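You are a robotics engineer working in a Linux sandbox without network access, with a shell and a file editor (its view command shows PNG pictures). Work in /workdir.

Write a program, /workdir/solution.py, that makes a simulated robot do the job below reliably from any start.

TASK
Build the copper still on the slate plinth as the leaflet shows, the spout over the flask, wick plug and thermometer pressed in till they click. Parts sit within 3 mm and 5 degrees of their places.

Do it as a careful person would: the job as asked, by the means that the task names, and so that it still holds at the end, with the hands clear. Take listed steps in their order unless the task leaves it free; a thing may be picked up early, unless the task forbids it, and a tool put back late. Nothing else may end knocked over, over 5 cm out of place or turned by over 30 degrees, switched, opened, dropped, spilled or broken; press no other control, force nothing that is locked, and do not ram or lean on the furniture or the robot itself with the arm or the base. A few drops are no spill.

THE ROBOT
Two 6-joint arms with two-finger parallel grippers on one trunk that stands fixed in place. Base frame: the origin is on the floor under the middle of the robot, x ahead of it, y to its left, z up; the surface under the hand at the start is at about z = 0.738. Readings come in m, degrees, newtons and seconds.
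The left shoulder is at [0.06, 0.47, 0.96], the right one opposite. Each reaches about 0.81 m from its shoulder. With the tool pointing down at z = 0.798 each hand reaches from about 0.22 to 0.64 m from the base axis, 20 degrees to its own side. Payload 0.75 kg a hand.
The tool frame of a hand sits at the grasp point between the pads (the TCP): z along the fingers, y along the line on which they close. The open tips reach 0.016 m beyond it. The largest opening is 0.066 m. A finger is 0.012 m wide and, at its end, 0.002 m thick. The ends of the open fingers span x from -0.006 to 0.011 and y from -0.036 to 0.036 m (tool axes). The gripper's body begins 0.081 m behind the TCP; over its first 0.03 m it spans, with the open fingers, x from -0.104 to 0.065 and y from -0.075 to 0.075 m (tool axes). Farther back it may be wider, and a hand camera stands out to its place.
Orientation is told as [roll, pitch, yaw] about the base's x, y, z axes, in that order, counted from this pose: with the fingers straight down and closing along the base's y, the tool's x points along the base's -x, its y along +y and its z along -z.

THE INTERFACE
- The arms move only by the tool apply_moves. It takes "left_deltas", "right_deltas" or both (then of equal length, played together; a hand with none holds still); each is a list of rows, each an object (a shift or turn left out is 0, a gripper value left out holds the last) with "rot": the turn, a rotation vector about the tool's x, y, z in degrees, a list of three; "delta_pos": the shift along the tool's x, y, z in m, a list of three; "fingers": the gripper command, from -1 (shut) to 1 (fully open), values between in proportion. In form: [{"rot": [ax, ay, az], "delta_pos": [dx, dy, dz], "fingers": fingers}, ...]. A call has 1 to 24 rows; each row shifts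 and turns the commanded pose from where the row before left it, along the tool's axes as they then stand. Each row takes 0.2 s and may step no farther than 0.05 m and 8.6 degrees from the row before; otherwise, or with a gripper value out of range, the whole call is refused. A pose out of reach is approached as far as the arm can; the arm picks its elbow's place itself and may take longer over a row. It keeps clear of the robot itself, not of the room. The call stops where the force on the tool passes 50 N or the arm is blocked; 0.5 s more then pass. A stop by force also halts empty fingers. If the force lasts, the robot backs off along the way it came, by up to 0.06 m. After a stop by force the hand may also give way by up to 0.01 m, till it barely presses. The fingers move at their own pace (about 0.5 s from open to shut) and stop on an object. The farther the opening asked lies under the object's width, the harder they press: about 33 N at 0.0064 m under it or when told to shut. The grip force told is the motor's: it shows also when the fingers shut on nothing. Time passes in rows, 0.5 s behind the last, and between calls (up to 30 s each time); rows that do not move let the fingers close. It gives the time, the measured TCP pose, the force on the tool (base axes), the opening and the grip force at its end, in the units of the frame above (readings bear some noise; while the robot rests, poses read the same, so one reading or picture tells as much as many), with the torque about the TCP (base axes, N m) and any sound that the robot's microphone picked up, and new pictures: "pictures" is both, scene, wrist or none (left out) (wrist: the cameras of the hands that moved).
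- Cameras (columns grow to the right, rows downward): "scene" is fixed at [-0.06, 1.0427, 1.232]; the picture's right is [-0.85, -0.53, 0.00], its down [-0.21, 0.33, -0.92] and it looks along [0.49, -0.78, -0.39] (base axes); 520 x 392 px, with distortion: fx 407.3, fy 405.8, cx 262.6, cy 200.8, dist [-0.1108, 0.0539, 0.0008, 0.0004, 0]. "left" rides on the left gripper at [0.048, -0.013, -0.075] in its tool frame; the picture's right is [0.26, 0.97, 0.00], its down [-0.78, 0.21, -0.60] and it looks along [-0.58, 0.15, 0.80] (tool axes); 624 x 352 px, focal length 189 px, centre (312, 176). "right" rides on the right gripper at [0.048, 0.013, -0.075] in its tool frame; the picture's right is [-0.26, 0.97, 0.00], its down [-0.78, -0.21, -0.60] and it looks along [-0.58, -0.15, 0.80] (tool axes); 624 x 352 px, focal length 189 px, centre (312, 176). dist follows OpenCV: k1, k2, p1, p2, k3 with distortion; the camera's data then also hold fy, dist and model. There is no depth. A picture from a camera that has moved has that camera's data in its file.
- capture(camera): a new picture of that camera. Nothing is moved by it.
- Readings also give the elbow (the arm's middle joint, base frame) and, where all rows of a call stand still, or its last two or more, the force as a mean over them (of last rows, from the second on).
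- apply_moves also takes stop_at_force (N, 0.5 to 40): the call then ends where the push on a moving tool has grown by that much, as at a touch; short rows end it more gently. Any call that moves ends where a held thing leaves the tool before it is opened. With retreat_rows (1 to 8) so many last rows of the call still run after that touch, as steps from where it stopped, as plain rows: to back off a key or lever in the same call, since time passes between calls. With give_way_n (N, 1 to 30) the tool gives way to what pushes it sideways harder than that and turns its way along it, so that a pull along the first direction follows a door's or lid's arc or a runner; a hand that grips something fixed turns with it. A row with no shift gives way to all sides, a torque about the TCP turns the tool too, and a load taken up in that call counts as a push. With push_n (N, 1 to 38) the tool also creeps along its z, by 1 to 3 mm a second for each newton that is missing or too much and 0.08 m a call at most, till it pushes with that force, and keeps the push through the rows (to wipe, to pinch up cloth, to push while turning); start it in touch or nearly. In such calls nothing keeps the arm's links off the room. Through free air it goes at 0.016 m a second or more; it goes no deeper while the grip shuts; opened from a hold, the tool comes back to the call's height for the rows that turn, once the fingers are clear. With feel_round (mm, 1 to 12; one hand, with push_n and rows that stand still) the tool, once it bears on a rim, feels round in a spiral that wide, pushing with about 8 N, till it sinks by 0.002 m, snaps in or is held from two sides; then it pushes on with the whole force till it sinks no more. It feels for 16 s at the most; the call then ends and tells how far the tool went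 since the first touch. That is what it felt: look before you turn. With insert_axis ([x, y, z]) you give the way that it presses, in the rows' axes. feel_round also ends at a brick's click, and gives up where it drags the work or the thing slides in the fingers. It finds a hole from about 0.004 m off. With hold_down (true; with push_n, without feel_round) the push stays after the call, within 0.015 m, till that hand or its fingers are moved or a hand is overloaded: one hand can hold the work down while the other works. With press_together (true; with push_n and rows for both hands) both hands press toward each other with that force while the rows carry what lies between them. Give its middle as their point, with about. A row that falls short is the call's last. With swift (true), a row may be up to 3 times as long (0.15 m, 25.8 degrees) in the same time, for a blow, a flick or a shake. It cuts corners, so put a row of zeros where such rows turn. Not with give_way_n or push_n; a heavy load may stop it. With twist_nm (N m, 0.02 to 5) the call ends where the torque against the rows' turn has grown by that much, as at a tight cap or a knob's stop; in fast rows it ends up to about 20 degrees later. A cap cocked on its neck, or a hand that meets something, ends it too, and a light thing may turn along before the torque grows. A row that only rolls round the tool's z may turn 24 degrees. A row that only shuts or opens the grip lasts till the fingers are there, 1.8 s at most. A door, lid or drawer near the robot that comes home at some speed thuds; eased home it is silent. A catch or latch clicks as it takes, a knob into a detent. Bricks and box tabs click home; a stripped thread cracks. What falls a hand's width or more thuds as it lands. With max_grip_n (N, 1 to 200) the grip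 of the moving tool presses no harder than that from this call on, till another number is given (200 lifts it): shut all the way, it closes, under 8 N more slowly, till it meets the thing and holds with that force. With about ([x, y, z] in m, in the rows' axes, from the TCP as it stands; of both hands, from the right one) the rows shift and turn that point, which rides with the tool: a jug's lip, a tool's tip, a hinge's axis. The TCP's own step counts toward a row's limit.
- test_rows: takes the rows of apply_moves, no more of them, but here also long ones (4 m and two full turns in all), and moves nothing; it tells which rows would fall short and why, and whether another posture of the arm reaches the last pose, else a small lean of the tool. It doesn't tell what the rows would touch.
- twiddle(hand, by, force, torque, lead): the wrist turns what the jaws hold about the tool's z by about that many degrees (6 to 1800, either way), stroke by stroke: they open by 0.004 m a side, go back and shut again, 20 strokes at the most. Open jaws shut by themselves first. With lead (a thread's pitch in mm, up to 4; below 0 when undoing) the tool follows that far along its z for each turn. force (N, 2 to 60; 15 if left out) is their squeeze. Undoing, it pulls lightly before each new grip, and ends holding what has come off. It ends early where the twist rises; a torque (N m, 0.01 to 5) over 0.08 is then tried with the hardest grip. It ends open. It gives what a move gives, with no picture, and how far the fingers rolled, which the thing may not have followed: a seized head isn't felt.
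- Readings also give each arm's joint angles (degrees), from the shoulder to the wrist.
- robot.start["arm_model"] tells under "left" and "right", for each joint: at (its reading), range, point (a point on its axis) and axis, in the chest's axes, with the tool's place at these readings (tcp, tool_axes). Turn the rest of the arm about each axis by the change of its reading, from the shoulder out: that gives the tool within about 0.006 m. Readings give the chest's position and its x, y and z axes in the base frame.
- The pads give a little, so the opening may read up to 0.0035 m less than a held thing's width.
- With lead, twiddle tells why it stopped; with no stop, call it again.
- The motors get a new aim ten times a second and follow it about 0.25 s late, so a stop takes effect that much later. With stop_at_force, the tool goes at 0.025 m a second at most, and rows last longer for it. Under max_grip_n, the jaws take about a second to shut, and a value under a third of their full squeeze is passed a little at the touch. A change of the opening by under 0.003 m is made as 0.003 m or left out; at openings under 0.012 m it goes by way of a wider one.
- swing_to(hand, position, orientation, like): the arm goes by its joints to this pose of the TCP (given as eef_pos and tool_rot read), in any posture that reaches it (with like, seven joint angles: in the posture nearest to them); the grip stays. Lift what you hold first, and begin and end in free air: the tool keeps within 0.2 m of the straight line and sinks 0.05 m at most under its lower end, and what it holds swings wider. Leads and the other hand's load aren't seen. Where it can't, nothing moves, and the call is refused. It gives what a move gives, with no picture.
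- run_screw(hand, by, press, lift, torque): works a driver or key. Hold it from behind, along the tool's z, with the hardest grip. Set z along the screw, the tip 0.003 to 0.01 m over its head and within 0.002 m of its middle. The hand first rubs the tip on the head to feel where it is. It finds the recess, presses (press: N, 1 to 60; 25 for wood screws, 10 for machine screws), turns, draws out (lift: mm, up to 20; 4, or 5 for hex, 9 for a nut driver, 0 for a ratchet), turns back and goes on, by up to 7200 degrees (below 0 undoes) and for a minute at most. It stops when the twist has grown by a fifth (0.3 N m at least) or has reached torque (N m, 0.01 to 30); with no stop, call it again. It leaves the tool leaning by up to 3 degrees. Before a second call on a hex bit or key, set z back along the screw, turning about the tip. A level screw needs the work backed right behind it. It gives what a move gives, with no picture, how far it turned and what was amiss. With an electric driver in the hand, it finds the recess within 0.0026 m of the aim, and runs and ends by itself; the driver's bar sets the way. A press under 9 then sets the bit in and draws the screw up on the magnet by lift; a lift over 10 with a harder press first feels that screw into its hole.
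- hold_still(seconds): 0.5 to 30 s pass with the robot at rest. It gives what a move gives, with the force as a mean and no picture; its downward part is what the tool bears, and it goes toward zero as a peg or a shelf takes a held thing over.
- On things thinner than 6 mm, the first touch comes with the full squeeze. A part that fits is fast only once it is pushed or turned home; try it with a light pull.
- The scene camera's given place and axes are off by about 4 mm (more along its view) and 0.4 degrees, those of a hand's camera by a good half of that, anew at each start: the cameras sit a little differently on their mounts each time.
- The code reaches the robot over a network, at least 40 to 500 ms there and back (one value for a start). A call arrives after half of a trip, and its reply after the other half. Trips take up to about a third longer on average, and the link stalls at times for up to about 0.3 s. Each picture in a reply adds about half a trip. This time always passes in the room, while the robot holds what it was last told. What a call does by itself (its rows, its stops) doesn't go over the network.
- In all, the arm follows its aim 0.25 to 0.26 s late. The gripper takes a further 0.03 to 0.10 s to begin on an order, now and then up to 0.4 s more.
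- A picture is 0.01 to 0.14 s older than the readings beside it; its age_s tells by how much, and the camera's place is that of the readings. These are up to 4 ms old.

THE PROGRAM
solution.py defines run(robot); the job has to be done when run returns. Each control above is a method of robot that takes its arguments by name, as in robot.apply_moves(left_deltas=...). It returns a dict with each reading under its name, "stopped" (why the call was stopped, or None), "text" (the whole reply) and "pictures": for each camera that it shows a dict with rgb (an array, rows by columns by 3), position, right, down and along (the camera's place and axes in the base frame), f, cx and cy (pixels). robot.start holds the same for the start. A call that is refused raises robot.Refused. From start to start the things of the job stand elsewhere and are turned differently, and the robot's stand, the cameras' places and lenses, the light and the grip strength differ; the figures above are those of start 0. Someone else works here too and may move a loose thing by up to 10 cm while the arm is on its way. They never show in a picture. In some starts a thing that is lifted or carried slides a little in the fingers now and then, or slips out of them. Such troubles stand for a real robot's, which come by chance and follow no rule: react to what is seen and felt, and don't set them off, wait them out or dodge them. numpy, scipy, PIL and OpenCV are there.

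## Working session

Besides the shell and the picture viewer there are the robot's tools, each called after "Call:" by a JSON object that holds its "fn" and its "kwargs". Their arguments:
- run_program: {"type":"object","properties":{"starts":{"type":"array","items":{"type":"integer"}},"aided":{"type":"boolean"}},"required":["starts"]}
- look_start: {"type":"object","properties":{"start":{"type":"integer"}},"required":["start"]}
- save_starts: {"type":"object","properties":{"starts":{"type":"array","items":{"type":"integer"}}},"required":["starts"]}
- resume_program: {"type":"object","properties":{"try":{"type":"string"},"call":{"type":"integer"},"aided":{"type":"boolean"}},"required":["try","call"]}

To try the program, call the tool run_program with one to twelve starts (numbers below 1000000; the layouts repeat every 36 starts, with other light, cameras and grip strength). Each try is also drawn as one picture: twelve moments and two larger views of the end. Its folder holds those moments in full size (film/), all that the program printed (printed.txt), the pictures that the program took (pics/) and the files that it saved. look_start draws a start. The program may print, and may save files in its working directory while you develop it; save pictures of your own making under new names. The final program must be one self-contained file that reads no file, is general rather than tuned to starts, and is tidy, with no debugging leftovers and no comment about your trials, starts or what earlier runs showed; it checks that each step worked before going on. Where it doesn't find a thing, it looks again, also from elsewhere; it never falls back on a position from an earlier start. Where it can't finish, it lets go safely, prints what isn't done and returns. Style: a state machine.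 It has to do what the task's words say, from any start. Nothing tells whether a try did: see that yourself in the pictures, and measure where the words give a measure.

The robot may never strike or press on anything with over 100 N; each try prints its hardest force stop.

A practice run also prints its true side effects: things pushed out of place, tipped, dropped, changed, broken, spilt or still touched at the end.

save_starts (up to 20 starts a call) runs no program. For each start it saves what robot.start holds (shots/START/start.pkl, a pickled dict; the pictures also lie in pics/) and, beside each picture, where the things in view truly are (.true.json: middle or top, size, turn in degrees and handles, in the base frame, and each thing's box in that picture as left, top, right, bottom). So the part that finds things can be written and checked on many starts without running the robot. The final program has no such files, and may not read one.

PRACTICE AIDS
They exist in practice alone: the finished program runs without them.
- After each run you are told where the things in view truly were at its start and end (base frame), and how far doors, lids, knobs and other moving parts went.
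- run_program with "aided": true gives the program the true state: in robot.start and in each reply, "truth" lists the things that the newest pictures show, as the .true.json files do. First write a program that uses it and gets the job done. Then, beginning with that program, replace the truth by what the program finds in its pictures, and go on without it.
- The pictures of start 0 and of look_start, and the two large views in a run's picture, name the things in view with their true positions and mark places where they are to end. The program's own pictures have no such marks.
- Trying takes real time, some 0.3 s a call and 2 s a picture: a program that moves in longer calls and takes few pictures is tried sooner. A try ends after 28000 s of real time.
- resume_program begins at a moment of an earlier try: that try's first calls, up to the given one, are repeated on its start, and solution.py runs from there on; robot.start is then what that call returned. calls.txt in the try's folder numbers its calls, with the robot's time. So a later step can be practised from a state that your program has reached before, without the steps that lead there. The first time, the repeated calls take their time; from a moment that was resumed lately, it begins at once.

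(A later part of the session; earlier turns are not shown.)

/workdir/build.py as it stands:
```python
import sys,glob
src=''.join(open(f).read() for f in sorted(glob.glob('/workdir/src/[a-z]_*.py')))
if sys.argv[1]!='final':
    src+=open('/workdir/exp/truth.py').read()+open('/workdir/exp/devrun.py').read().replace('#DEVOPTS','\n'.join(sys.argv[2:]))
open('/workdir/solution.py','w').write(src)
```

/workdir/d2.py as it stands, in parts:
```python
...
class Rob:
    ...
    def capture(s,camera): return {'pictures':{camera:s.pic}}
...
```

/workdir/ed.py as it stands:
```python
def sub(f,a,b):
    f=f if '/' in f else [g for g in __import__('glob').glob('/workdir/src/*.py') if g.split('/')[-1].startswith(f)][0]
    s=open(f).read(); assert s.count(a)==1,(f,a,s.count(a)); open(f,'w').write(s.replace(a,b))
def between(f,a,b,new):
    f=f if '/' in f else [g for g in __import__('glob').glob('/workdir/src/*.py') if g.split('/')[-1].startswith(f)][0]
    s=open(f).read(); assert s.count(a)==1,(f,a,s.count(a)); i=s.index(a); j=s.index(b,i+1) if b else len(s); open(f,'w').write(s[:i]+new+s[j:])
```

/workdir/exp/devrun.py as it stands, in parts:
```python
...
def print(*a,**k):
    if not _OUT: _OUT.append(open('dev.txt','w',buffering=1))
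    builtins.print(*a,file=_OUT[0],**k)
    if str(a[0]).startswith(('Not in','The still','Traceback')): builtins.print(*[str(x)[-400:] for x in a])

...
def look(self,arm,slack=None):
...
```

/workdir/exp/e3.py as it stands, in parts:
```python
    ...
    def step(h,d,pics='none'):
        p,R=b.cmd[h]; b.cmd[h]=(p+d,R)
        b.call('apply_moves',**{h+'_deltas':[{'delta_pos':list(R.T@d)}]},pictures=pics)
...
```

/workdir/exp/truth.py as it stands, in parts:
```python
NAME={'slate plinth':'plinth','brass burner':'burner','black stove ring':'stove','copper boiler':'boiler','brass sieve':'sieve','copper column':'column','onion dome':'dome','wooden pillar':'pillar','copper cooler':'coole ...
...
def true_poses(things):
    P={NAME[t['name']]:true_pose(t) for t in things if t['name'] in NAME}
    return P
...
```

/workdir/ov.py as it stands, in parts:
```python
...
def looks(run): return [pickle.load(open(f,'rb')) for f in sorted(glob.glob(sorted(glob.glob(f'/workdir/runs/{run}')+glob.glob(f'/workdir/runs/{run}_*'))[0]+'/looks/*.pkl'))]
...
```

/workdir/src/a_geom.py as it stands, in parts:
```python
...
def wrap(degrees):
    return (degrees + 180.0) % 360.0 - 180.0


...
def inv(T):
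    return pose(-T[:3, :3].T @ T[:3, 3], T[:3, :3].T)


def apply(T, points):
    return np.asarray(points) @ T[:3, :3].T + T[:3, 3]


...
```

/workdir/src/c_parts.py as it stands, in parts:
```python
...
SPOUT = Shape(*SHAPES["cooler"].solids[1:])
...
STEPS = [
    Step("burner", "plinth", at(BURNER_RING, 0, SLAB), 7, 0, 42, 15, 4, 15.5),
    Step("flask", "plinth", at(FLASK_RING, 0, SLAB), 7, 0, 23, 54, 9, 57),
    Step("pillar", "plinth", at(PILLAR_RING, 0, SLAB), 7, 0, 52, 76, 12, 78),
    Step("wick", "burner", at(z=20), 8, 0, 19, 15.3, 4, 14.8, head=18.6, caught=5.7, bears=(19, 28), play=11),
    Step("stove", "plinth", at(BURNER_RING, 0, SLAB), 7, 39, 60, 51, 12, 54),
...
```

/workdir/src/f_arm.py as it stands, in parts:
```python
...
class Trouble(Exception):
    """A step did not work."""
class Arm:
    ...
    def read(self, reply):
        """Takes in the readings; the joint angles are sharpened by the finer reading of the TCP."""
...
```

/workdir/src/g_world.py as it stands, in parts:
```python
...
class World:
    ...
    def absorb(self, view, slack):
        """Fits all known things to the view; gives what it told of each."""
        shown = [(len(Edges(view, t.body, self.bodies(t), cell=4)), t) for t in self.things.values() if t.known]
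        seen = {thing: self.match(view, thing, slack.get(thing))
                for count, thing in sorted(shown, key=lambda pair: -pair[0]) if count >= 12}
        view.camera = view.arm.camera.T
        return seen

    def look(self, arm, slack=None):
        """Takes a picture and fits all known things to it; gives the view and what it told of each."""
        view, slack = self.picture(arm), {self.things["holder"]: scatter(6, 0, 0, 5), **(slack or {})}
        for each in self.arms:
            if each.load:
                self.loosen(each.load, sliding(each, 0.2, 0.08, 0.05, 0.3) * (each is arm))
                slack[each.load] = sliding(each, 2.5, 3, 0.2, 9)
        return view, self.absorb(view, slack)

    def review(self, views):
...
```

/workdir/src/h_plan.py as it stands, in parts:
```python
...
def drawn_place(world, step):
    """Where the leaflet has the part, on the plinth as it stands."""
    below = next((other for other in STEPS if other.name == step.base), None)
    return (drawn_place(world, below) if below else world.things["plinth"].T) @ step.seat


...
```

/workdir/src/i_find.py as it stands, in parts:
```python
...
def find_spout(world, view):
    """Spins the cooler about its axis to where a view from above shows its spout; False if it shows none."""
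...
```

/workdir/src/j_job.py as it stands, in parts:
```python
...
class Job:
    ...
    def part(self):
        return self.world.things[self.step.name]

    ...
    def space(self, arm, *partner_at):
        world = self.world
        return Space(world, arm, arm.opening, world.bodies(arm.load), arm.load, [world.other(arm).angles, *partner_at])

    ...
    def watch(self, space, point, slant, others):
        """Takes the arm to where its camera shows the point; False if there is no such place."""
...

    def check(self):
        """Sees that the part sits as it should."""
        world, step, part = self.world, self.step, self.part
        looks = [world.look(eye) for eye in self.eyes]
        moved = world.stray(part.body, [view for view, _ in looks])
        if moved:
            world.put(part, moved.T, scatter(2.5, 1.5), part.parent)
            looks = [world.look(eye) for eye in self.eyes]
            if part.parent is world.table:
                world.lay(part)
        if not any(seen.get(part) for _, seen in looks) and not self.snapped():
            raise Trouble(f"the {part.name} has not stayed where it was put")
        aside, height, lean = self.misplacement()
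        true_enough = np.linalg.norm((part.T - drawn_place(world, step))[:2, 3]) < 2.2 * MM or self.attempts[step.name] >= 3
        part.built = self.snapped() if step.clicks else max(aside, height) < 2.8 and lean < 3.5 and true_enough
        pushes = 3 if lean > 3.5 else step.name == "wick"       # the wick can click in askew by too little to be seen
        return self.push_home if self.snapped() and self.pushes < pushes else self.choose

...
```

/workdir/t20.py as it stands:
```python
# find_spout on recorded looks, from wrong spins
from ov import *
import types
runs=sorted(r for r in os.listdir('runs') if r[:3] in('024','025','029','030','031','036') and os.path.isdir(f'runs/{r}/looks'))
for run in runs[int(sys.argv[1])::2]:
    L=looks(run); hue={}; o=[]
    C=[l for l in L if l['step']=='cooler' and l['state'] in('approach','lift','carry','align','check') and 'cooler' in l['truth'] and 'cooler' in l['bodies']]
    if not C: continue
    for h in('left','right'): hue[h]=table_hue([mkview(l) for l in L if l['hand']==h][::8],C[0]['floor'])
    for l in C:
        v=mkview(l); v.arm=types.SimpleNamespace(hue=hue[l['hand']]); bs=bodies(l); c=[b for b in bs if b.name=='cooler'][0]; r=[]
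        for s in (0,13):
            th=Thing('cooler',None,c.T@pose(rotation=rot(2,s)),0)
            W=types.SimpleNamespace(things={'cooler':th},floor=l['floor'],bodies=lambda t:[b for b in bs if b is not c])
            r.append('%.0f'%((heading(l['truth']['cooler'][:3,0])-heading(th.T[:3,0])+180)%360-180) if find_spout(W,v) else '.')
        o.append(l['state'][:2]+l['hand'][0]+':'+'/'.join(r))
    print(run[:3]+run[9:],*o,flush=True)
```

```bash
cd /workdir && cat > e.py <<'E'
from ed import *
sub('g_','''        return view, self.absorb(view, slack)
''','''        seen = self.absorb(view, slack)
        if self.things["cooler"] in slack:
            find_spout(self, view)
        return view, seen
''')
sub('j_','''    def check(self):
''','''    def see_spout(self, view):
        """Makes sure which way the cooler's spout points; from elsewhere, if the view doesn't show it."""
        arm, eyes = view.arm, []
        while not find_spout(self.world, view) and len(eyes) < 3:
            eyes.append(view.camera[:3, 3])
            self.watch(self.space(arm), apply(self.part.T, SPOUT.middle), 68, eyes)
            view, _ = self.world.look(arm)

    def check(self):
''')
sub('j_','''            raise Trouble(f"the {part.name} has not stayed where it was put")
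''','''            raise Trouble(f"the {part.name} has not stayed where it was put")
        if step.name == "cooler" and self.leg.final:
            self.see_spout(looks[0][0])
''')
E
python e.py; cat src/f_arm.py; cat ds.sh
```

```text
# ---------------------------------------------------------------- the arms

SHOULDER = {"left": np.array([0.06, 0.47, 0.96]), "right": np.array([0.06, -0.47, 0.96])}
UPPER_ARM, FOREARM, HAND = np.array([0.06, 0.0, 0.3]), 0.3, 0.1998
Q_LOW = np.array([-125.0, -70.0, 20.0, -167.0, -97.0, -167.0])
Q_HIGH = np.array([125.0, 68.5, 168.0, 167.0, 118.0, 167.0])
SHOULDER_END, ELBOW_END = 69.9, 15.5
REST = np.array([0.0, -45.0, 125.0, 0.0, 70.0, 0.0])
STIFFNESS = np.array([4.0, 6.0, 5.0, 1.3, 1.5, 1.0])        # N m per degree
JERK = np.array([0.08, 0.15, 0.18, 0.18, 0.18, 0.1])        # degrees by which a short joint move lands off
SHARED_LEAD = np.array([0.5, 0.0, 0.4, 0.8, 0.6, 0.6])      # how far a joint's leads for both ways change together
WIDEST = 0.066
STATES = 2 * 15 + 6 * (len(SHAPES) + 3)

# One finger in the tool frame, with y counted outward from its pad.
FINGER_TIP = np.array([(-1, 0, 16), (8.2, 0, 16), (-1, 3, 16), (8.2, 3.5, 16)]) * MM
FINGER_HEEL = np.array([(-25.4, 6.5, -53), (18.9, 5, -34.5), (-25.4, 25, -53), (18.9, 23.7, -34.5)]) * MM
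FINGER_ROOT = np.array([(x, y, z) for y in (6, 26) for x, z in
                        ((19, -34), (25.8, -44), (25.5, -53), (18.3, -75), (-18.3, -75), (-24, -53))]) * MM
FINGER_POINTS = np.vstack([FINGER_TIP + s * (FINGER_HEEL - FINGER_TIP) for s in (0, .08, .18, .3, .45, .7, 1)]
                          + [FINGER_ROOT])
# Balls (x, y, z, radius) that fill the right hand's body; the left hand is its mirror image.
HAND_BALLS = np.array([(-80, 0, -115, 33), (-45, 0, -105, 22), (54, 14, -84, 14), (35, 14, -85, 8),
                       *[(0, y, -97, 30) for y in (-44, -15, 15, 44)],
                       (0, 0, -135, 36), (0, 0, -170, 34), (0, 0, -200, 36)]) * MM


def both_fingers(points, opening):
    return [(points + [0, opening / 2, 0]) * [1, side, 1] for side in (1, -1)]


def links(q):
    """Elbow, wrist and tool pose as seen from the shoulder, and the joints' axes (q in degrees, any leading shape)."""
    waist = rot(2, q[..., 0])
    fore = waist @ rot(1, q[..., 1] + q[..., 2])
    rolled = fore @ rot(2, q[..., 3])
    R = rolled @ rot(1, q[..., 4]) @ rot(2, q[..., 5])
    elbow = waist @ rot(1, q[..., 1]) @ UPPER_ARM
    wrist = elbow + FOREARM * fore[..., 2]
    T = np.zeros(q.shape[:-1] + (4, 4))
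    T[..., :3, :3], T[..., :3, 3], T[..., 3, 3] = R, wrist + HAND * R[..., 2], 1.0
    axes = np.stack([waist[..., 2], waist[..., 1], waist[..., 1], fore[..., 2], rolled[..., 1], R[..., 2]], -2)
    return elbow, wrist, T, axes


def forward(shoulder, q):
    T = links(q)[2]
    T[..., :3, 3] += shoulder
    return T


def joint_jacobian(shoulder, q, point):
    """Shift of a point on the tool and turn of the tool, per degree of each joint."""
    elbow, wrist, _, axes = links(q)
    levers = point - shoulder - np.array([0 * elbow] * 2 + [elbow] + [wrist] * 3)
    return np.vstack([np.cross(axes, levers).T, axes.T]) * math.radians(1)


def inverse(shoulder, T):
    """Joint angles for tool poses, for both ways of the wrist (axis -2); nan where out of reach."""
    R = T[..., :3, :3]
    w = T[..., :3, 3] - HAND * R[..., 2] - shoulder
    d, upper = np.linalg.norm(w, axis=-1), np.linalg.norm(UPPER_ARM)
    waist = np.degrees(np.arctan2(w[..., 1], w[..., 0]))
    lean = np.arctan2(np.hypot(w[..., 0], w[..., 1]), w[..., 2])
    with np.errstate(invalid="ignore"):
        lift = lean - np.arccos((upper ** 2 + d * d - FOREARM ** 2) / (2 * upper * d))
        fore = np.degrees(lean + np.arccos((FOREARM ** 2 + d * d - upper ** 2) / (2 * FOREARM * d)))
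    lift = np.degrees(lift - math.atan2(UPPER_ARM[0], UPPER_ARM[2]))
    M = np.swapaxes(rot(2, waist) @ rot(1, fore), -1, -2) @ R
    first = np.degrees(np.arctan2(M[..., 1, 2], M[..., 0, 2]))
    bend = np.degrees(np.arccos(np.clip(M[..., 2, 2], -1, 1)))
    last = np.degrees(np.arctan2(M[..., 2, 1], -M[..., 2, 0]))
    return np.stack([np.stack([waist, lift, fore - lift, wrap(first + flip), side * bend, wrap(last + flip)], -1)
                     for side, flip in ((1, 0), (-1, 180))], -2)


class Trouble(Exception):
    """A step did not work."""


class Arm:
    """One arm. Its joints truly stand some degrees off their readings; they are soft and stick,
    so the command has to lead them. Angles and poses given to it are true ones."""

    def __init__(self, robot, hand, index):
        self.robot, self.hand, self.index = robot, hand, slice(index, index + 15)
        self.errors = np.zeros(15)      # joint offsets, their part that goes with the posture, the shoulder's shift
        self.lead = np.array([[0.2, 0.0, 0.6, 0.4, 0.4, 0.4], [-0.2, -1.5, -0.6, -0.4, -0.4, -0.4]])
        self.way, self.snapped = np.zeros(6), False
        self.adrift = True              # the commanded pose is not known
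        self.rounding = np.eye(4)       # by what the rounded rows have left the commanded pose off the aim
        self.shunned = []               # postures in which it fell short
        self.balls = HAND_BALLS * [1, -1 if hand == "left" else 1, 1, 1]
        self.read(robot.start)
        self.aim = self.came_from = self.settled_at = self.q
        self.camera = self.hue = self.load = None

    # What the arm's readings and estimated errors give.

    def read(self, reply):
        """Takes in the readings; the joint angles are sharpened by the finer reading of the TCP."""
        hand, side = self.hand, -1 if self.hand == "left" else 1
        self.opening = reply[hand + "_grip_width"]
        self.snapped |= any(sound in str(reply.get("heard")) for sound in ("snap", "click"))
        self.wrench = np.r_[reply[hand + "_ft_force"], reply[hand + "_moment"]]
        q = np.array(reply[hand + "_joint angles"])[[0, 1, 3, 4, 5, 6]] * [side, 1, 1, side, 1, side]
        R = Rotation.from_euler("xyz", reply[hand + "_tool_rot"], degrees=True).as_matrix() * [-1, 1, -1]
        T = forward(SHOULDER[hand], q)
        weight = np.repeat([1 / (0.05 * MM), 1 / math.radians(0.05)], 3)
        J = joint_jacobian(SHOULDER[hand], q, T[:3, 3]) * weight[:, None]
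        miss = np.r_[reply[hand + "_eef_pos"] - T[:3, 3], rotvec(R @ T[:3, :3].T)] * weight
        self.q = q + np.linalg.solve(J.T @ J + np.eye(6) / 0.05 ** 2, J.T @ miss)
        self.correct(0.0)

    def correct(self, change):
        self.errors += change
        self.bias = self.errors[:6] + self.errors[6:12]
        self.shoulder = SHOULDER[self.hand] + self.errors[12:]
        self.angles = self.q + self.bias
        self.T = forward(self.shoulder, self.angles)

    def jacobian(self, pivot):
        J, joints = np.zeros((6, STATES)), joint_jacobian(self.shoulder, self.angles, pivot)
        J[:, self.index] = np.hstack([joints, joints, np.eye(6, 3)])
        return J

    def solve(self, T):
        """Joint angles for tool poses, for both ways of the wrist; nan where they are out of range."""
        q = inverse(self.shoulder, T)
        return np.where(((q - self.bias > Q_LOW) & (q - self.bias < Q_HIGH)).all(-1, keepdims=True), q, np.nan)

    def solve_near(self, T, near):
        """Joint angles for tool poses with the wrist bent the way it is in near."""
        return self.solve(T)[..., int(near[4] < 0), :]

    def body_balls(self, q):
        """Middles and radii of the balls that fill the hand and the arm."""
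        elbow, wrist, T, _ = links(q)
        hand = self.balls[:, :3] @ np.swapaxes(T[..., :3, :3], -1, -2) + T[..., None, :3, 3]
        s = np.linspace(0, 0.86, 7)[:, None]
        arm = [elbow[..., None, :] + s * (wrist - elbow)[..., None, :], (0.4 + 0.6 * s[::2]) * elbow[..., None, :]]
        return np.concatenate([hand] + arm, -2) + self.shoulder, np.r_[self.balls[:, 3], np.full(11, 0.04)]

    def fingers(self):
        """The convex pieces of both fingers, in the base frame."""
        return [apply(self.T, finger) for piece in (np.vstack([FINGER_TIP, FINGER_HEEL]), FINGER_ROOT)
                for finger in both_fingers(piece, self.opening)]

    # Moving.

    def send(self, rows, **options):
        reply = self.robot.apply_moves(**{self.hand + "_deltas": rows}, **options)
        self.read(reply)
        return reply

    def command(self, aims, pace=1.0):
        """Sends the commanded joint angles through the aims. The shoulder lifts the stretched arm slowly, or it would stall."""
        if self.adrift:
            with suppress(Trouble):
                self.swing(self.angles)
        rows, q0, told = [], self.aim, links(self.aim)[2] @ self.rounding
        for q1 in np.clip(aims, [-174, -100, ELBOW_END, -174, -104, -174], [174, SHOULDER_END, 177, 174, 125, 174]):
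            _, wrists, rough, _ = links(np.linspace(q0, q1, 12))
            length = np.linalg.norm(np.diff(rough[:, :3, 3], axis=0), axis=1).max()
            angle = max(np.linalg.norm(rotvec(a[:3, :3].T @ b[:3, :3])) for a, b in zip(rough, rough[1:]))
            moving = max(length / 0.045, math.degrees(angle) / 8, np.abs(q1 - q0).max() / 11 / 9, 1e-4) / pace
            lifting = (q0 - q1)[1] / 11 / (0.7 + 8 * ramp(np.linalg.norm(wrists[:-1, :2], axis=1), 0.53, 0.38))
            along = np.r_[0, np.cumsum(np.maximum(moving, lifting))]
            qs = q0 + np.outer(np.interp(np.linspace(0, along[-1], math.ceil(along[-1]) + 1), along, np.arange(12) / 11), q1 - q0)
            for q, T in zip(qs[1:], links(qs[1:])[2]):
                step = inv(told) @ T
                shift, turning = step[:3, 3].round(4), np.degrees(rotvec(step)).round(2)
                told = told @ pose(shift, turn(np.radians(turning)))
                rows.append((q, inv(T) @ told, {"delta_pos": shift.tolist(), "rot": turning.tolist()}))
            q0 = q1
        for i in range(0, len(rows), 24):
            batch = rows[i:i + 24]
            reply = self.send([row for _, _, row in batch])
            self.aim, self.rounding, _ = batch[-1]
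            if reply["stopped"] or "out of reach" in reply["text"]:
                self.give_up(reply["stopped"] or "out of reach")

    def give_up(self, reason):
        self.aim, self.adrift = self.q, True
        if "left the tool" not in reason:
            self.shunned.append(self.angles)
        raise Trouble(f"the {self.hand} arm fell short ({reason})")

    def swing(self, angles):
        """Goes to the angles by the robot's own joint move, which also passes a straight wrist."""
        q, side = angles - self.bias, -1 if self.hand == "left" else 1
        T = forward(SHOULDER[self.hand], q)
        turned = Rotation.from_matrix(T[:3, :3] * [-1, 1, -1]).as_euler("xyz", degrees=True)
        like = np.insert(q * [side, 1, 1, side, 1, side], 2, 0.0)
        try:
            self.read(self.robot.swing_to(hand=self.hand, position=T[:3, 3].tolist(), orientation=turned.tolist(),
                                          like=like.tolist()))
        except self.robot.Refused as refusal:
            raise Trouble(f"the {self.hand} arm could not swing ({refusal})")
        self.aim, self.rounding, self.way, self.adrift = q, np.eye(4), np.zeros(6), False

    def follow(self, path, pace=1.0, learn=True):
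        """Moves the joints through the path of angles. Each command leads its joint by what that needs;
        the command of a joint that is to stay rests midway between its two leads."""
        aims, way = [], None
        q = self.came_from = self.q
        for target in np.array(path) - self.bias:
            before, way = way, np.sign(target - q) * (np.abs(target - q) > 0.4 * JERK)
            lead = np.where(way == 0, self.lead.mean(0), np.where(way > 0, *self.lead))
            if before is None or (way != before).any():
                aims.append(q + lead)
            q = np.where(way == 0, q, target)
            aims.append(q + lead)
        self.command(aims, pace)
        self.way = way
        if learn:
            self.learn()

    def learn(self):
        """Notes by how much the joints trail their command after a move through free air."""
        for j, (lead, moved) in enumerate(zip(np.clip(self.aim - self.q, -3.5, 3.5), self.q - self.came_from)):
            way = self.way[j] or np.sign(moved) * (abs(moved) > JERK[j])
            k = int(way < 0)
            change = lead - self.lead[k, j]
            if way and abs(moved) > 0.06:
                self.lead[k, j] += change * (0.8 if abs(moved) > 3 else 0.5)
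                self.lead[1 - k, j] += change * SHARED_LEAD[j] * (0.8 if abs(moved) > 3 else 0.2)
            elif change * way > 0:
                self.lead[k, j] += 0.7 * change
        self.lead = -np.sort(-self.lead, axis=0)

    def travel(self, route):
        for q in route:
            bends = self.q[4], q[4] - self.bias[4]
            if min(bends) > 4 or max(bends) < -4:
                self.follow([q])
                if self.angles[1] > q[1] + 2.5:
                    self.follow([q], pace=0.1)
            else:
                for piece in np.linspace(self.angles, q, 2 + int(np.abs(q - self.angles).max() / 60))[1:]:
                    self.swing(piece)
            if np.linalg.norm(links(self.angles)[1] - links(q)[1]) > 0.04:
                self.give_up("it does not follow")

    def reach(self, goal, near):
        """The joint angles, not far from near, that come closest to a pose within their ranges and with a bent wrist."""
        low, high = Q_LOW - [0, 0, 3.5, 4, 4, 4], Q_HIGH + [0, 0.5, 4, 4, 4, 4]
        (low if near[4] > self.bias[4] else high)[4] = math.copysign(5.0, near[4] - self.bias[4])

        def misfit(q):
            T = forward(self.shoulder, q + self.bias)
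            return np.r_[(T - goal)[:3, 3] / MM, np.degrees(rotvec(T @ inv(goal))) * [1, 1, 0.4], (q + self.bias - near) / 80]

        found = least_squares(misfit, np.clip(near - self.bias, low, high), bounds=(low, high), ftol=1e-4)
        if np.abs(found.fun).max() > 6:
            raise Trouble(f"the {self.hand} arm does not reach")
        return found.x + self.bias

    def line(self, goal, pace=0.5, learn=True):
        """Takes the tool straight to a pose nearby."""
        start, path = self.T, [self.angles]
        length = np.linalg.norm(self.miss(goal, start[:3, 3]) * [1, 1, 1, 0.1, 0.1, 0.1])
        for share in np.linspace(0, 1, 2 + int(length / 0.012))[1:]:
            path.append(self.reach(blend(start, goal, share), path[-1]))
        self.follow(path[1:], pace, learn)

    def miss(self, goal, point):
        """The step that would take the tool to the goal, told at a point that rides with the tool."""
        carried = goal @ inv(self.T)
        return np.r_[apply(carried, point) - point, rotvec(carried)]

    def settle(self, goal, point, across, upright=1.5, lean=0.8, slope=(0, 0), tries=12, learn=True):
        """Corrects the pose by the fewest joints that do it, till a point (in the tool frame) is in its place.

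        The tolerances are in mm and degrees; across counts from a line of that slope through the place."""
        weight = np.diag(1 / np.array([across * MM] * 2 + [upright * MM] + [math.radians(lean)] * 3))
        weight[:2, 2] = -weight[0, 0] * np.array(slope)
        for attempt in range(tries):
            miss = weight @ self.miss(goal, apply(self.T, point))
            if max(math.hypot(*miss[:2]), abs(miss[2]), np.linalg.norm(miss[3:])) < 1 + attempt / tries:
                break
            J = weight @ joint_jacobian(self.shoulder, self.angles, apply(self.T, point))
            choices = []
            for mask in range(1, 64):
                A = J * [mask >> j & 1 for j in range(6)]
                dq = np.linalg.solve(A.T @ A + np.eye(6) * 0.05, A.T @ miss)
                if (np.abs(dq) > 0.4 * JERK).any():
                    choices.append((np.sum((miss - A @ dq) ** 2) + 0.6 * np.sum((A * JERK) ** 2) + 0.05 * dq @ dq, mask, dq))
            if choices:
                self.follow([self.angles + min(choices)[2]], learn=learn)

    def slope(self, point):
        """How far aside a point (in the tool frame) goes for each unit that the shoulder alone lifts it."""
        way = joint_jacobian(self.shoulder, self.angles, apply(self.T, point))[:3, 1]
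        return way[:2] / way[2]

    def bearing(self):
        """The upward force on the tool, as the shoulder's motor tells it."""
        way = joint_jacobian(self.shoulder, self.angles, self.T[:3, 3])[:, 1]
        return way @ self.wrench / way[2]

    def sink(self, point, drop):
        """Lowers a point (in the tool frame) by the shoulder alone. True if it bears on something before that."""
        low, aim, forces = apply(self.T, point)[2] - drop, self.q + self.lead.mean(0), []
        over = 0.0
        while apply(self.T, point)[2] > low:
            if over > 1.0 or over > 0.45 and forces[-1] > min(forces) + 2.0:
                return True
            aim[1] = self.q[1] + self.lead[0, 1] + max(over, -0.1) + 0.26
            self.command([aim.copy()], pace=0.2)
            over = aim[1] - self.q[1] - self.lead[0, 1]
            forces.append(self.bearing())
        return False

    def push(self, force, point, anchor):
        """Presses down harder by so many newtons at a point, and steers the tool back over the anchor pose.

        The waist is left alone: it would stick under the load and then jump."""
        J = joint_jacobian(self.shoulder, self.angles, point)
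        miss = self.miss(anchor, point) * [1, 1, 0, 1, 1, 1]
        weighted = J * np.repeat([1, 0.15], 3)[:, None]
        back = np.linalg.solve(weighted.T @ weighted + 2e-7 * np.eye(6), weighted.T @ (miss * np.repeat([1, 0.15], 3)))
        self.command([self.aim - force * J[2] / math.radians(1) / STIFFNESS + np.r_[0, 0.7 * back[1:]]], pace=0.4)

    def relax(self):
        """Takes the push off."""
        self.command([self.q + self.lead.mean(0)], pace=0.3)

    def grip(self, opening):
        self.send([{"fingers": float(np.clip(2 * opening / WIDEST - 1, -1, 1))}])
#!/bin/bash
# short view of dev logs
for r in "$@"; do echo "== $r"; python - $r <<'PY'
import sys,re
o=[]
for l in open(f'/workdir/runs/{sys.argv[1]}/dev.txt'):
    w=l.split()
    if not w: continue
    if w[0]=='approach': o.append(f"\n{w[1][:4]}@{w[3]}{w[6][0].upper()}{'' if w[7] not in('onto=table','onto=holder') else '>'+w[7][5]}{'s' if w[8]!='risk=0' else ''}c{float(w[9][5:]):.0f}")
    elif w[0] in('survey','inspect','retry','push_home','put_aside'): o.append(w[0][:4]+'@'+w[w.index('call')+1])
    elif w[0] in('TROUBLE','REFUSED','Not','The','Traceback'): o.append('<'+l.strip()[:70]+'>')
    elif w[0]=='SOUND': o.append(w[3].strip("']")+w[1])
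    elif w[0]=='stray': o.append(re.sub(' +',' ',l.strip()))
    elif w[0]=='find' and w[2]=='no': o+=['no-'+w[1][:4]]*(w[1]!='holder' and 'no-'+w[1][:4] not in o[-6:])
    elif w[0]=='find' and '*' not in w[3] and w[1]!='holder': o.append('?'+w[1][:4])
    elif w[0]=='true':
        v=[[float(x) for x in g.split()] for g in re.findall(r'\[([^\]]*)\]',l)]; h=lambda a:(a[0]**2+a[1]**2)**.5
        o.append(f"t{v[0][0]:.0f} s{h(v[1]):.1f}{'' if abs(v[1][2])<1.1 else f'z{v[1][2]:.0f}'} p{h(v[2]):.1f} e{h(v[3]):.1f}")
print(' '.join(o).replace(' \n',' | '))
PY
done
```

```bash
cd /workdir && sed -n '121,$p' exp/devrun.py; cat exp/truth.py
```

```text
_locate=Job.locate
def locate(self,finder,thing):
    FINDS.clear(); t0=time.process_time(); r=_locate(self,finder,thing)
    print('   find',thing.name,'YES' if thing.known else 'no',star(self.world,thing.body) if thing.known else '',*[told(self.world,f) for f in FINDS],f'{time.process_time()-t0:.0f}s'); return r
Job.locate=locate
_review=World.review
def review(self,views):
    r=_review(self,views); print('   review',len(views),[t.name for t in r]); return r
World.review=review
def run(robot):
    R=Logged(robot)
    import sys,types; m=types.ModuleType(__name__); m.__dict__.update(globals()); sys.modules[__name__]=m
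    if DEV['resume']:
        job,name,R.truth,g=pickle.load(open(DEV['resume'],'rb')); job.world.robot=R; job.world.ground=g and pickle.load(open(os.path.join(os.path.dirname(DEV['resume']),os.path.basename(g)),'rb'))
        for n,t in job.world.things.items(): t.shape=SHAPES[n]
        for a in job.world.arms: a.robot=R; a.rounding=getattr(a,'rounding',np.eye(4)); a.adrift|=DEV.get('resync',False)
        for s in [job.step]+([job.leg.step] if job.leg else []):
            if s and s.name in ORDER: s.__dict__.update({k:getattr(STEPS[ORDER[s.name]],k) for k in('bears','caught','depth','head')})
        R.n=int(DEV['resume'].split('ck_')[1].split('_')[0])
    else: job=Job(R); name='begin'
    JOB[0]=job
    os.makedirs('ck',exist_ok=True); t0=time.time()
    try:
        state=getattr(job,name)
        while state:
            name=state.__name__.replace('aided_',''); STATE[0]=name
            print(f"{name} {job.step.name if job.step else ''} call {R.n} t={R.t:.0f} real={time.time()-t0:.0f}"+(f' {job.leg.arm.hand} onto={job.leg.onto.name} risk={job.step.risk:.0f} cost={job.leg.cost:.1f} q={np.round(job.leg.pick)}' if name=='approach' else ''))
            job.world.robot=None
            for a in job.world.arms: a.robot=None
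            for t in job.world.things.values(): t.shape=None
            views,job.views,lead,job.lead,ground,job.world.ground=job.views,[],job.lead,None,job.world.ground,None
            if ground is not GROUND[0]: GROUND[:]=[ground,os.path.abspath(f'ck/ground_{R.n}.pkl')]; pickle.dump(ground,open(GROUND[1],'wb'))
            try: pickle.dump((job,name,R.truth,GROUND[1]),open(f'ck/ck_{R.n}_{name}.pkl','wb'))
            except Exception as e: print('no ck',e)
            job.views,job.lead,job.world.ground=views,lead,ground
            for n,t in job.world.things.items(): t.shape=SHAPES[n]
            job.world.robot=R
            for a in job.world.arms: a.robot=R
            if DEV['stop'] and job.step and (job.step.name,name)==tuple(DEV['stop']): break
            try: state=state()
            except Trouble as t: print('TROUBLE',R.n,name,t); state=job.recover
            except (ValueError,R.Refused): print(traceback.format_exc()); state=job.recover
            if job.troubles>=2*TROUBLES: break
        missing=[s.name for s in STEPS if not (job.world.things[s.name].built and job.world.things[s.name].known)]
        print("Not in place: " + ", ".join(missing) if missing else "The still is built.")
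    except Exception: print(traceback.format_exc())
    finally:
        pickle.dump(R.log,open('log.pkl','wb'))


NAME={'slate plinth':'plinth','brass burner':'burner','black stove ring':'stove','copper boiler':'boiler','brass sieve':'sieve','copper column':'column','onion dome':'dome','wooden pillar':'pillar','copper cooler':'cooler','cooling coil':'coil','receiving flask':'flask','swan neck pipe':'pipe','wick plug':'wick','round thermometer':'thermometer','pipe holder':'holder'}
def true_pose(t):
    n=NAME[t['name']]; c=np.array(t['centre'],float); R=rot(2,t['yaw'])
    if t['tilt']>8:
        R=R@rot(1,-t['tilt']); return pose(c-R[:,2]*t['size'][2]/2,R)
    c[2]-=t['size'][2]/2
    if n=='cooler': c-=R[:,0]*0.0225
    if n=='leaflet': c+=R[:,0]*0
    if n=='pipe': c-=R[:,0]*0.0595
    return pose(c,R)
def true_poses(things):
    P={NAME[t['name']]:true_pose(t) for t in things if t['name'] in NAME}
    return P
def full_layout(s):
    import glob,json
    P={}
    for k in (s%36,s%36+36,s%36+72,s):
        for f in glob.glob(f'/workdir/shots/{k}/pics/*.true.json'): P.update(true_poses(json.load(open(f))['things']))
    z=P['plinth'][2,3]
    if 'holder' not in P: P['holder']=P['pipe']@at(59.5,-25,-12)
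    return P
```

```bash
cd /workdir && python - <<'E'
s=open('exp/devrun.py').read()
s=s.replace('''        print("Not in place: " + ", ".join(missing) if missing else "The still is built.")
''','''        print("Not in place: " + ", ".join(missing) if missing else "The still is built.")
        verdict(job,R,robot)
''')
s=s.replace('''def run(robot):
''','''def verdict(job,R,robot):
    raw={}
    for _,_,_,r in R.log:
        for t in r.get('truth') or []: raw[t['name']]=t
    for c in('scene','left','right'):
        for t in robot.capture(camera=c).get('truth') or []: raw[t['name']]=t
    P=true_poses(raw.values()); raw={NAME[n]:t for n,t in raw.items() if n in NAME}; W=job.world; o=[]
    if 'plinth' not in P: return
    for st in STEPS:
        if st.name not in P: continue
        d=((inv(P['plinth'])@P[st.name])-(inv(W.things['plinth'].T)@drawn_place(W,st)))[:3,3]*1e3; t=raw[st.name]
        yaw=wrap(t['yaw']-raw['plinth']['yaw'])*st.keyed
        if np.linalg.norm(d)>2.2 or t['tilt']>2 or abs(yaw)>1: o.append(f"{st.name} {math.hypot(*d[:2]):.1f} z{d[2]:.1f} t{t['tilt']} y{yaw:.0f};")
    print('VERDICT',*o); builtins.print('VERDICT',*o)
def run(robot):
''')
open('exp/devrun.py','w').write(s)
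s=open('ds.sh').read().replace("'Traceback')","'Traceback','VERDICT')").replace("[:70]","[:170 if w[0]=='VERDICT' else 70]")
s=s.replace("print(' '.join(o).replace(' \\n',' | '))","print(re.sub(r' t0 s[01]\\.\\d p[01]\\.\\d e[01]\\.\\d','',' '.join(o).replace(' \\n',' | ')))")
open('ds.sh','w').write(s)
E
tail -3 ds.sh; python build.py dev; du -sh runs; df -h /workdir | tail -1
```

```text
print(re.sub(r' t0 s[01]\.\d p[01]\.\d e[01]\.\d','',' '.join(o).replace(' \n',' | ')))
PY
done
11G	runs
/dev/vda        252G   13G   69G  16% /
```

Call:
{"fn": "run_program", "kwargs": {"starts": [96,97,98,99,101], "aided": true}}

```text
start 96: the program ran to its end; ended at 1466 s after 1015 calls; force stops 0; side effects: none; picture: runs/037_start96/film.png
truly, at the start (base frame, m): slate plinth middle [0.526, 0.07, 0.747], turned 0.0 degrees; brass burner middle [0.323, 0.016, 0.747], turned 155.0 degrees; black stove ring middle [0.318, 0.369, 0.762], turned 162.0 degrees; copper boiler middle [0.46, 0.45, 0.773], turned 113.0 degrees; brass sieve middle [0.321, 0.233, 0.751], turned 159.0 degrees; copper column middle [0.452, 0.341, 0.758], turned 78.0 degrees; onion dome middle [0.346, 0.473, 0.765], turned 60.0 degrees; wooden pillar middle [0.308, 0.097, 0.774], turned 88.0 degrees; copper cooler middle [0.372, -0.274, 0.775], turned -20.0 degrees; cooling coil middle [0.325, -0.102, 0.78], turned -3.0 degrees; receiving flask middle [0.426, -0.063, 0.764], turned -177.0 degrees; swan neck pipe middle [0.55, -0.229, 0.786], turned -92.0 degrees; wick plug middle [0.509, -0.243, 0.751], turned 98.0 degrees; round thermometer middle [0.579, -0.047, 0.747], turned -106.0 degrees; pipe holder middle [0.525, -0.229, 0.766], turned -92.0 degrees; leaflet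 middle [0.648, 0.417, 0.866], turned -92.0 degrees
truly, at the end (base frame, m): slate plinth middle [0.499, 0.103, 0.747], turned 6.0 degrees; brass burner middle [0.415, 0.094, 0.767], turned 168.0 degrees; black stove ring middle [0.415, 0.095, 0.782], turned 137.0 degrees; copper boiler middle [0.416, 0.094, 0.843], turned 81.0 degrees; copper column middle [0.416, 0.094, 0.898], turned 51.0 degrees; onion dome middle [0.417, 0.095, 0.945], turned 14.0 degrees; wooden pillar middle [0.535, 0.107, 0.794], turned 106.0 degrees; copper cooler middle [0.558, 0.109, 0.869], turned 8.0 degrees; cooling coil middle [0.536, 0.105, 0.886], turned 24.0 degrees; receiving flask middle [0.608, 0.115, 0.784], turned -154.0 degrees; swan neck pipe middle [0.476, 0.1, 0.964], turned 5.0 degrees; round thermometer middle [0.417, 0.095, 1.006], turned -80.0 degrees; knurled spindle middle [0.369, 0.608, 0.784], turned -88.0 degrees; black hand wheel middle [0.284, 0.612, 0.749], turned -88.0 degrees; brass spacer middle [0.366, 0.683, 0.764], turned -88.0 degrees; peg board middle [0.321, 0.681, 0.759], turned -88.0 degrees
The still is built.
VERDICT sieve 2.5 z0.0 t0 y0; dome 2.7 z-0.5 t0 y0; cooler 2.1 z-0.2 t0 y2; coil 2.7 z0.8 t0 y0; pipe 2.4 z-0.5 t0 y-1; thermometer 2.7 z-0.5 t0 y-0;

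start 97: the program ran to its end; ended at 1513 s after 1018 calls; force stops 0; side effects: none; picture: runs/037_start97/film.png
truly, at the start (base frame, m): slate plinth middle [0.49, -0.178, 0.756], turned -97.0 degrees; brass burner middle [0.611, 0.206, 0.757], turned -40.0 degrees; black stove ring middle [0.503, 0.235, 0.772], turned 63.0 degrees; copper boiler middle [0.533, 0.085, 0.783], turned 86.0 degrees; brass sieve middle [0.338, -0.09, 0.76], turned 180.0 degrees; copper column middle [0.63, -0.152, 0.768], turned -143.0 degrees; onion dome middle [0.364, 0.18, 0.775], turned -117.0 degrees; wooden pillar middle [0.372, -0.53, 0.784], turned 81.0 degrees; copper cooler middle [0.285, -0.521, 0.784], turned 71.0 degrees; cooling coil middle [0.347, -0.414, 0.79], turned -158.0 degrees; receiving flask middle [0.75, -0.427, 0.774], turned 13.0 degrees; swan neck pipe middle [0.554, -0.476, 0.796], turned -97.0 degrees; wick plug middle [0.497, -0.471, 0.76], turned 138.0 degrees; round thermometer middle [0.38, -0.287, 0.756], turned 5.0 degrees; pipe holder middle [0.529, -0.474, 0.776], turned -97.0 degrees; knurled spindle middle [0.501, 0.373, 0.793], turned -95.0 degrees
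truly, at the end (base frame, m): slate plinth middle [0.489, -0.177, 0.756], turned -97.0 degrees; brass burner middle [0.499, -0.093, 0.777], turned -30.0 degrees; black stove ring middle [0.5, -0.093, 0.792], turned -22.0 degrees; copper boiler middle [0.5, -0.092, 0.853], turned 27.0 degrees; copper column middle [0.501, -0.092, 0.908], turned -131.0 degrees; onion dome middle [0.501, -0.093, 0.955], turned -141.0 degrees; wooden pillar middle [0.484, -0.212, 0.804], turned 123.0 degrees; copper cooler middle [0.481, -0.234, 0.878], turned -96.0 degrees; cooling coil middle [0.483, -0.211, 0.895], turned -136.0 degrees; receiving flask middle [0.475, -0.284, 0.794], turned 84.0 degrees; swan neck pipe middle [0.493, -0.151, 0.973], turned -99.0 degrees; round thermometer middle [0.502, -0.093, 1.015], turned 67.0 degrees; black thumb nut middle [0.424, 0.465, 0.76], turned -95.0 degrees; black thumb nut middle [0.429, 0.53, 0.76], turned -95.0 degrees; black hand wheel middle [0.417, 0.388, 0.759], turned -95.0 degrees; knurled spindle middle [0.501, 0.373, 0.793], turned -95.0 degrees
The still is built.
VERDICT pipe 3.0 z-0.5 t0 y-2; thermometer 2.7 z-0.5 t0 y0;

start 98: the program ran to its end; ended at 1947 s after 1235 calls; force stops 1, the hardest at 52 N; side effects: none; picture: runs/037_start98/film.png
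truly, at the start (base frame, m): slate plinth middle [0.413, -0.066, 0.749], turned -82.0 degrees; brass burner middle [0.244, 0.38, 0.749], turned 149.0 degrees; black stove ring middle [0.603, -0.059, 0.764], turned -165.0 degrees; copper boiler middle [0.411, 0.164, 0.775], turned -73.0 degrees; brass sieve middle [0.255, 0.013, 0.753], turned -15.0 degrees; copper column middle [0.29, 0.247, 0.76], turned 76.0 degrees; onion dome middle [0.429, 0.337, 0.767], turned 136.0 degrees; wooden pillar middle [0.273, -0.254, 0.776], turned -4.0 degrees; copper cooler middle [0.385, -0.303, 0.777], turned -11.0 degrees; cooling coil middle [0.269, -0.34, 0.782], turned 17.0 degrees; receiving flask middle [0.232, -0.076, 0.767], turned 47.0 degrees; swan neck pipe middle [0.604, -0.344, 0.788], turned -101.0 degrees; wick plug middle [0.52, -0.092, 0.745], turned 75.0 degrees; round thermometer middle [0.293, -0.493, 0.749], turned -153.0 degrees; pipe holder middle [0.579, -0.34, 0.768], turned -101.0 degrees
truly, at the end (base frame, m): slate plinth middle [0.413, -0.066, 0.749], turned -82.0 degrees; black stove ring middle [0.401, 0.019, 0.784], turned -163.0 degrees; copper boiler middle [0.401, 0.019, 0.845], turned -86.0 degrees; copper column middle [0.401, 0.02, 0.9], turned 0.0 degrees; onion dome middle [0.401, 0.019, 0.947], turned 104.0 degrees; wooden pillar middle [0.417, -0.1, 0.796], turned -3.0 degrees; copper cooler middle [0.42, -0.123, 0.871], turned -81.0 degrees; cooling coil middle [0.415, -0.101, 0.888], turned 32.0 degrees; receiving flask middle [0.427, -0.172, 0.787], turned 21.0 degrees; swan neck pipe middle [0.408, -0.04, 0.966], turned -83.0 degrees; round thermometer middle [0.402, 0.018, 1.021], turned -60.0 degrees; knurled spindle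 middle [0.3, 0.47, 0.786], turned -85.0 degrees; brass spacer middle [0.294, 0.545, 0.766], turned -85.0 degrees; black hand wheel middle [0.215, 0.47, 0.751], turned -85.0 degrees; black thumb nut middle [0.208, 0.548, 0.752], turned -85.0 degrees; brass spacer middle [0.288, 0.615, 0.766], turned -85.0 degrees
Not in place: thermometer
VERDICT coil 2.9 z0.8 t0 y0; thermometer 0.8 z39.5 t180 y0;

start 99: the program ran to its end; ended at 1324 s after 857 calls; force stops 0; side effects: none; picture: runs/037_start99/film.png
truly, at the start (base frame, m): slate plinth middle [0.455, -0.145, 0.755], turned -86.0 degrees; brass burner middle [0.33, -0.155, 0.756], turned 116.0 degrees; black stove ring middle [0.496, 0.07, 0.771], turned -52.0 degrees; copper boiler middle [0.271, 0.116, 0.782], turned 113.0 degrees; brass sieve middle [0.326, -0.006, 0.759], turned 75.0 degrees; copper column middle [0.488, 0.178, 0.767], turned 174.0 degrees; onion dome middle [0.389, 0.082, 0.774], turned 165.0 degrees; wooden pillar middle [0.311, -0.278, 0.783], turned 110.0 degrees; copper cooler middle [0.335, -0.448, 0.783], turned -142.0 degrees; cooling coil middle [0.707, -0.189, 0.789], turned -163.0 degrees; receiving flask middle [0.434, -0.396, 0.773], turned 98.0 degrees; swan neck pipe middle [0.571, -0.419, 0.795], turned -86.0 degrees; wick plug middle [0.562, -0.12, 0.751], turned 94.0 degrees; round thermometer middle [0.559, -0.184, 0.755], turned 125.0 degrees; knurled spindle middle [0.391, 0.402, 0.792], turned -87.0 degrees; pipe holder middle [0.546, -0.421, 0.775], turned -86.0 degrees
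truly, at the end (base frame, m): slate plinth middle [0.455, -0.145, 0.755], turned -86.0 degrees; brass burner middle [0.45, -0.06, 0.776], turned 113.0 degrees; black stove ring middle [0.45, -0.059, 0.791], turned -63.0 degrees; copper boiler middle [0.451, -0.059, 0.852], turned 88.0 degrees; copper column middle [0.451, -0.06, 0.907], turned -155.0 degrees; onion dome middle [0.451, -0.06, 0.954], turned 153.0 degrees; wooden pillar middle [0.458, -0.18, 0.803], turned 111.0 degrees; copper cooler middle [0.461, -0.202, 0.877], turned -85.0 degrees; cooling coil middle [0.46, -0.18, 0.894], turned -164.0 degrees; receiving flask middle [0.462, -0.252, 0.793], turned 115.0 degrees; swan neck pipe middle [0.456, -0.119, 0.972], turned -86.0 degrees; round thermometer middle [0.452, -0.06, 1.014], turned 103.0 degrees; knurled spindle middle [0.391, 0.402, 0.792], turned -87.0 degrees; black thumb nut middle [0.302, 0.483, 0.759], turned -87.0 degrees; brass spacer middle [0.387, 0.477, 0.772], turned -87.0 degrees; black thumb nut middle [0.298, 0.548, 0.759], turned -87.0 degrees
The still is built.
VERDICT boiler 2.3 z0.5 t0 y0; coil 2.6 z0.8 t0 y-0; pipe 2.8 z-0.5 t0 y0; thermometer 2.9 z-0.5 t0 y-0;

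start 101: the program ran to its end; ended at 1633 s after 861 calls; force stops 0; side effects: none; picture: runs/037_start101/film.png
truly, at the start (base frame, m): slate plinth middle [0.61, -0.178, 0.758], turned -29.0 degrees; brass burner middle [0.448, 0.275, 0.758], turned -126.0 degrees; black stove ring middle [0.357, 0.208, 0.773], turned 180.0 degrees; copper boiler middle [0.532, 0.056, 0.784], turned 58.0 degrees; brass sieve middle [0.341, -0.116, 0.762], turned 161.0 degrees; copper column middle [0.379, 0.071, 0.769], turned -12.0 degrees; onion dome middle [0.341, 0.305, 0.776], turned 87.0 degrees; wooden pillar middle [0.422, -0.351, 0.785], turned -120.0 degrees; copper cooler middle [0.371, -0.454, 0.786], turned -170.0 degrees; cooling coil middle [0.638, -0.388, 0.791], turned -117.0 degrees; receiving flask middle [0.384, -0.226, 0.775], turned -148.0 degrees; swan neck pipe middle [0.552, -0.433, 0.797], turned -94.0 degrees; wick plug middle [0.319, -0.294, 0.754], turned -146.0 degrees; round thermometer middle [0.408, -0.134, 0.758], turned 149.0 degrees; pipe holder middle [0.527, -0.432, 0.777], turned -94.0 degrees
truly, at the end (base frame, m): slate plinth middle [0.61, -0.178, 0.758], turned -29.0 degrees; brass burner middle [0.536, -0.136, 0.778], turned 175.0 degrees; black stove ring middle [0.536, -0.136, 0.793], turned 138.0 degrees; copper boiler middle [0.536, -0.136, 0.854], turned 45.0 degrees; copper column middle [0.536, -0.136, 0.909], turned -38.0 degrees; onion dome middle [0.536, -0.135, 0.956], turned 49.0 degrees; wooden pillar middle [0.641, -0.195, 0.805], turned -163.0 degrees; copper cooler middle [0.662, -0.205, 0.88], turned -29.0 degrees; cooling coil middle [0.641, -0.195, 0.897], turned -107.0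 degrees; receiving flask middle [0.704, -0.23, 0.795], turned -89.0 degrees; swan neck pipe middle [0.589, -0.165, 0.975], turned -30.0 degrees; wick plug middle [0.536, -0.136, 0.797], turned 141.0 degrees; round thermometer middle [0.537, -0.135, 1.017], turned -160.0 degrees; black thumb nut middle [0.405, 0.499, 0.761], turned -94.0 degrees; black hand wheel middle [0.399, 0.421, 0.76], turned -94.0 degrees; knurled spindle middle [0.484, 0.408, 0.795], turned -94.0 degrees
The still is built.
VERDICT pipe 2.4 z-0.5 t0 y-1; thermometer 2.2 z-0.5 t0 y-0;
```

```bash
cd /workdir; ./ds.sh 037_start96 037_start97 037_start98 037_start99 037_start101
```

```text
== 037_start96
surv@8 stray pipe [0.3 0.1 4.2] 1 no-wick insp@52 | plin@61L>tc2 | burn@89Lc1 | flas@142Lc1 | pill@196Lc1 | wick@250R>tsc11 | wick@277Rc5 snap318 t1 s0.0 p0.5 e0.4 push@323 | stov@346Lc2 | boil@397Lc1 <TROUBLE 402 approach the boiler is not where it was> surv@403 | boil@447Lc1 | siev@495Lc1 | colu@544Lc1 retr@588 | dome@616Lc1 | cool@665R>tc6 | cool@693Lc3 | cool@759Lc3 | coil@815Lc1 t0 s1.6 p2.8 e1.6 | pipe@880Rc5 t0 s0.3 p2.4 e1.4 | ther@934Rc3 t1 s1.3z6 p3.6 e2.5 push@982 snap1003 stray thermometer [ 0.6 0.4 -1.5] 3 t0 s0.4 p2.7 e2.5 <The still is built.> <VERDICT sieve 2.5 z0.0 t0 y0; dome 2.7 z-0.5 t0 y0; cooler 2.1 z-0.2 t0 y2; coil 2.7 z0.8 t0 y0; pipe 2.4 z-0.5 t0 y-1; thermometer 2.7 z-0.5 t0 y-0;>
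== 037_start97
surv@9 ?cool no-stov no-flas no-wick insp@53 insp@59 | burn@69Lc6 | flas@118Rc3 | pill@180Rc1 | wick@235R>tc8 | wick@263Rc5 snap305 t3 s1.0 p0.8 e0.7 push@310 stray wick [1.5 1.6 0.2] 6 push@335 t0 s0.0 p0.5 e2.5 push@355 t0 s0.0 p0.5 e2.4 | stov@375Lc5 stray stove [-0.3 0.1 -1. ] 4 | boil@421Lc4 | siev@476Rc1 | colu@524Rc2 | dome@578Rc4 | cool@638Rc3 | coil@697Rc1 | pipe@753Rc3 t0 s0.7 p1.1 e2.4 | pipe@808Rc3 t0 s0.7 p1.1 e3.2 | pipe@865Rc3 retr@903 t0 s0.7 p1.1 e3.7 | ther@935Rc2 t2 s0.4z6 p2.7 e3.8 push@989 snap1007 t0 s0.8 p2.7 e3.8 <The still is built.> <VERDICT pipe 3.0 z-0.5 t0 y-2; thermometer 2.7 z-0.5 t0 y0;>
== 037_start98
surv@8 no-wick insp@52 | burn@60Lc2 | flas@103Rc1 | pill@159Rc1 | wick@203Rc6 snap248 t1 s0.0 p0.2 e0.6 push@253 | stov@276Rc4 | boil@331Lc2 | siev@389Lc2 | colu@442Lc2 | dome@496Lc1 | cool@545Rc3 | coil@606Rc1 | pipe@668Rc3 | ther@724Rc2 <TROUBLE 729 approach the thermometer is not where it was> surv@730 no-ther insp@777 | ther@784Rc2 stray thermometer [ 1. 3.4 12.2] 2 t180 s7.2z40 p8.7 e4.4 | ther@835Lc1 retr@878 stray thermometer [ 3.2 -2.5 -3. ] 6 t180 s2.5z40 p3.9 e2.0 | ther@904Lc1 t180 s2.2z40 p2.1 e1.6 push@959 <TROUBLE 983 push_home the left arm fell short (stopped in row 1 (left > surv@986 stray thermometer [ 3.1 -1.8 0.4] 8 | ther@1032Lc1 stray thermometer [ 2.1 -3. 0.3] 7 t180 s3.0z40 p3.1 e1.9 | ther@1087Lc1 t180 s3.0z40 p3.1 e2.0 push@1131 stray thermometer [ 0.9 -3.4 1. ] 8 t180 s3.8z40 p3.1 e2.0 | ther@1159Lc1 t180 s1.2z40 p1.1 e0.9 push@1207 stray thermometer [ 0.7 -1.9 2.3] 7 t180 s1.6z40 p0.9 e0.8 <Not in place: thermometer> <VERDICT coil 2.9 z0.8 t0 y0; thermometer 0.8 z39.5 t180 y0;>
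== 037_start99
surv@8 no-flas no-wick insp@52 insp@59 | burn@68Rc1 | flas@117Rc1 | pill@169Rc1 | wick@215Rc6 snap257 t2 s0.0 p1.3 e0.7 push@262 | stov@285Lc3 | boil@337Rc2 | siev@394Rc1 | colu@446Lc3 | dome@499Rc2 t0 s0.0 p2.2 e2.4 | dome@557Rc1 | cool@611Rc3 t0 s1.1 p2.1 e1.4 | coil@662Rc3 t0 s1.0 p2.5 e2.0 | pipe@722Rc3 | ther@779Rc2 t2 s1.2z6 p2.9 e1.8 push@827 snap846 t0 s0.4 p2.9 e2.0 <The still is built.> <VERDICT boiler 2.3 z0.5 t0 y0; coil 2.6 z0.8 t0 y-0; pipe 2.8 z-0.5 t0 y0; thermometer 2.9 z-0.5 t0 y-0;>
== 037_start101
surv@8 no-coil no-wick insp@52 | burn@58L>tc3 | burn@85Rc1 | flas@135Rc3 | pill@178Rc2 | wick@238Rc5 snap282 t4 s1.0 p1.4 e0.6 push@287 | stov@310L>tc6 | stov@334Rc2 | boil@387Rc3 | siev@447Rc1 | colu@494Rc2 | dome@549L>tc4 | dome@575Rc2 | cool@625Rc4 | coil@675Rc2 | pipe@740Rc3 t0 s1.5 p2.3 e1.2 | ther@789Rc2 t1 s0.5z5 p2.2 e2.5 push@835 snap850 t0 s0.5 p2.2 e2.2 <The still is built.> <VERDICT pipe 2.4 z-0.5 t0 y-1; thermometer 2.2 z-0.5 t0 y-0;>
```

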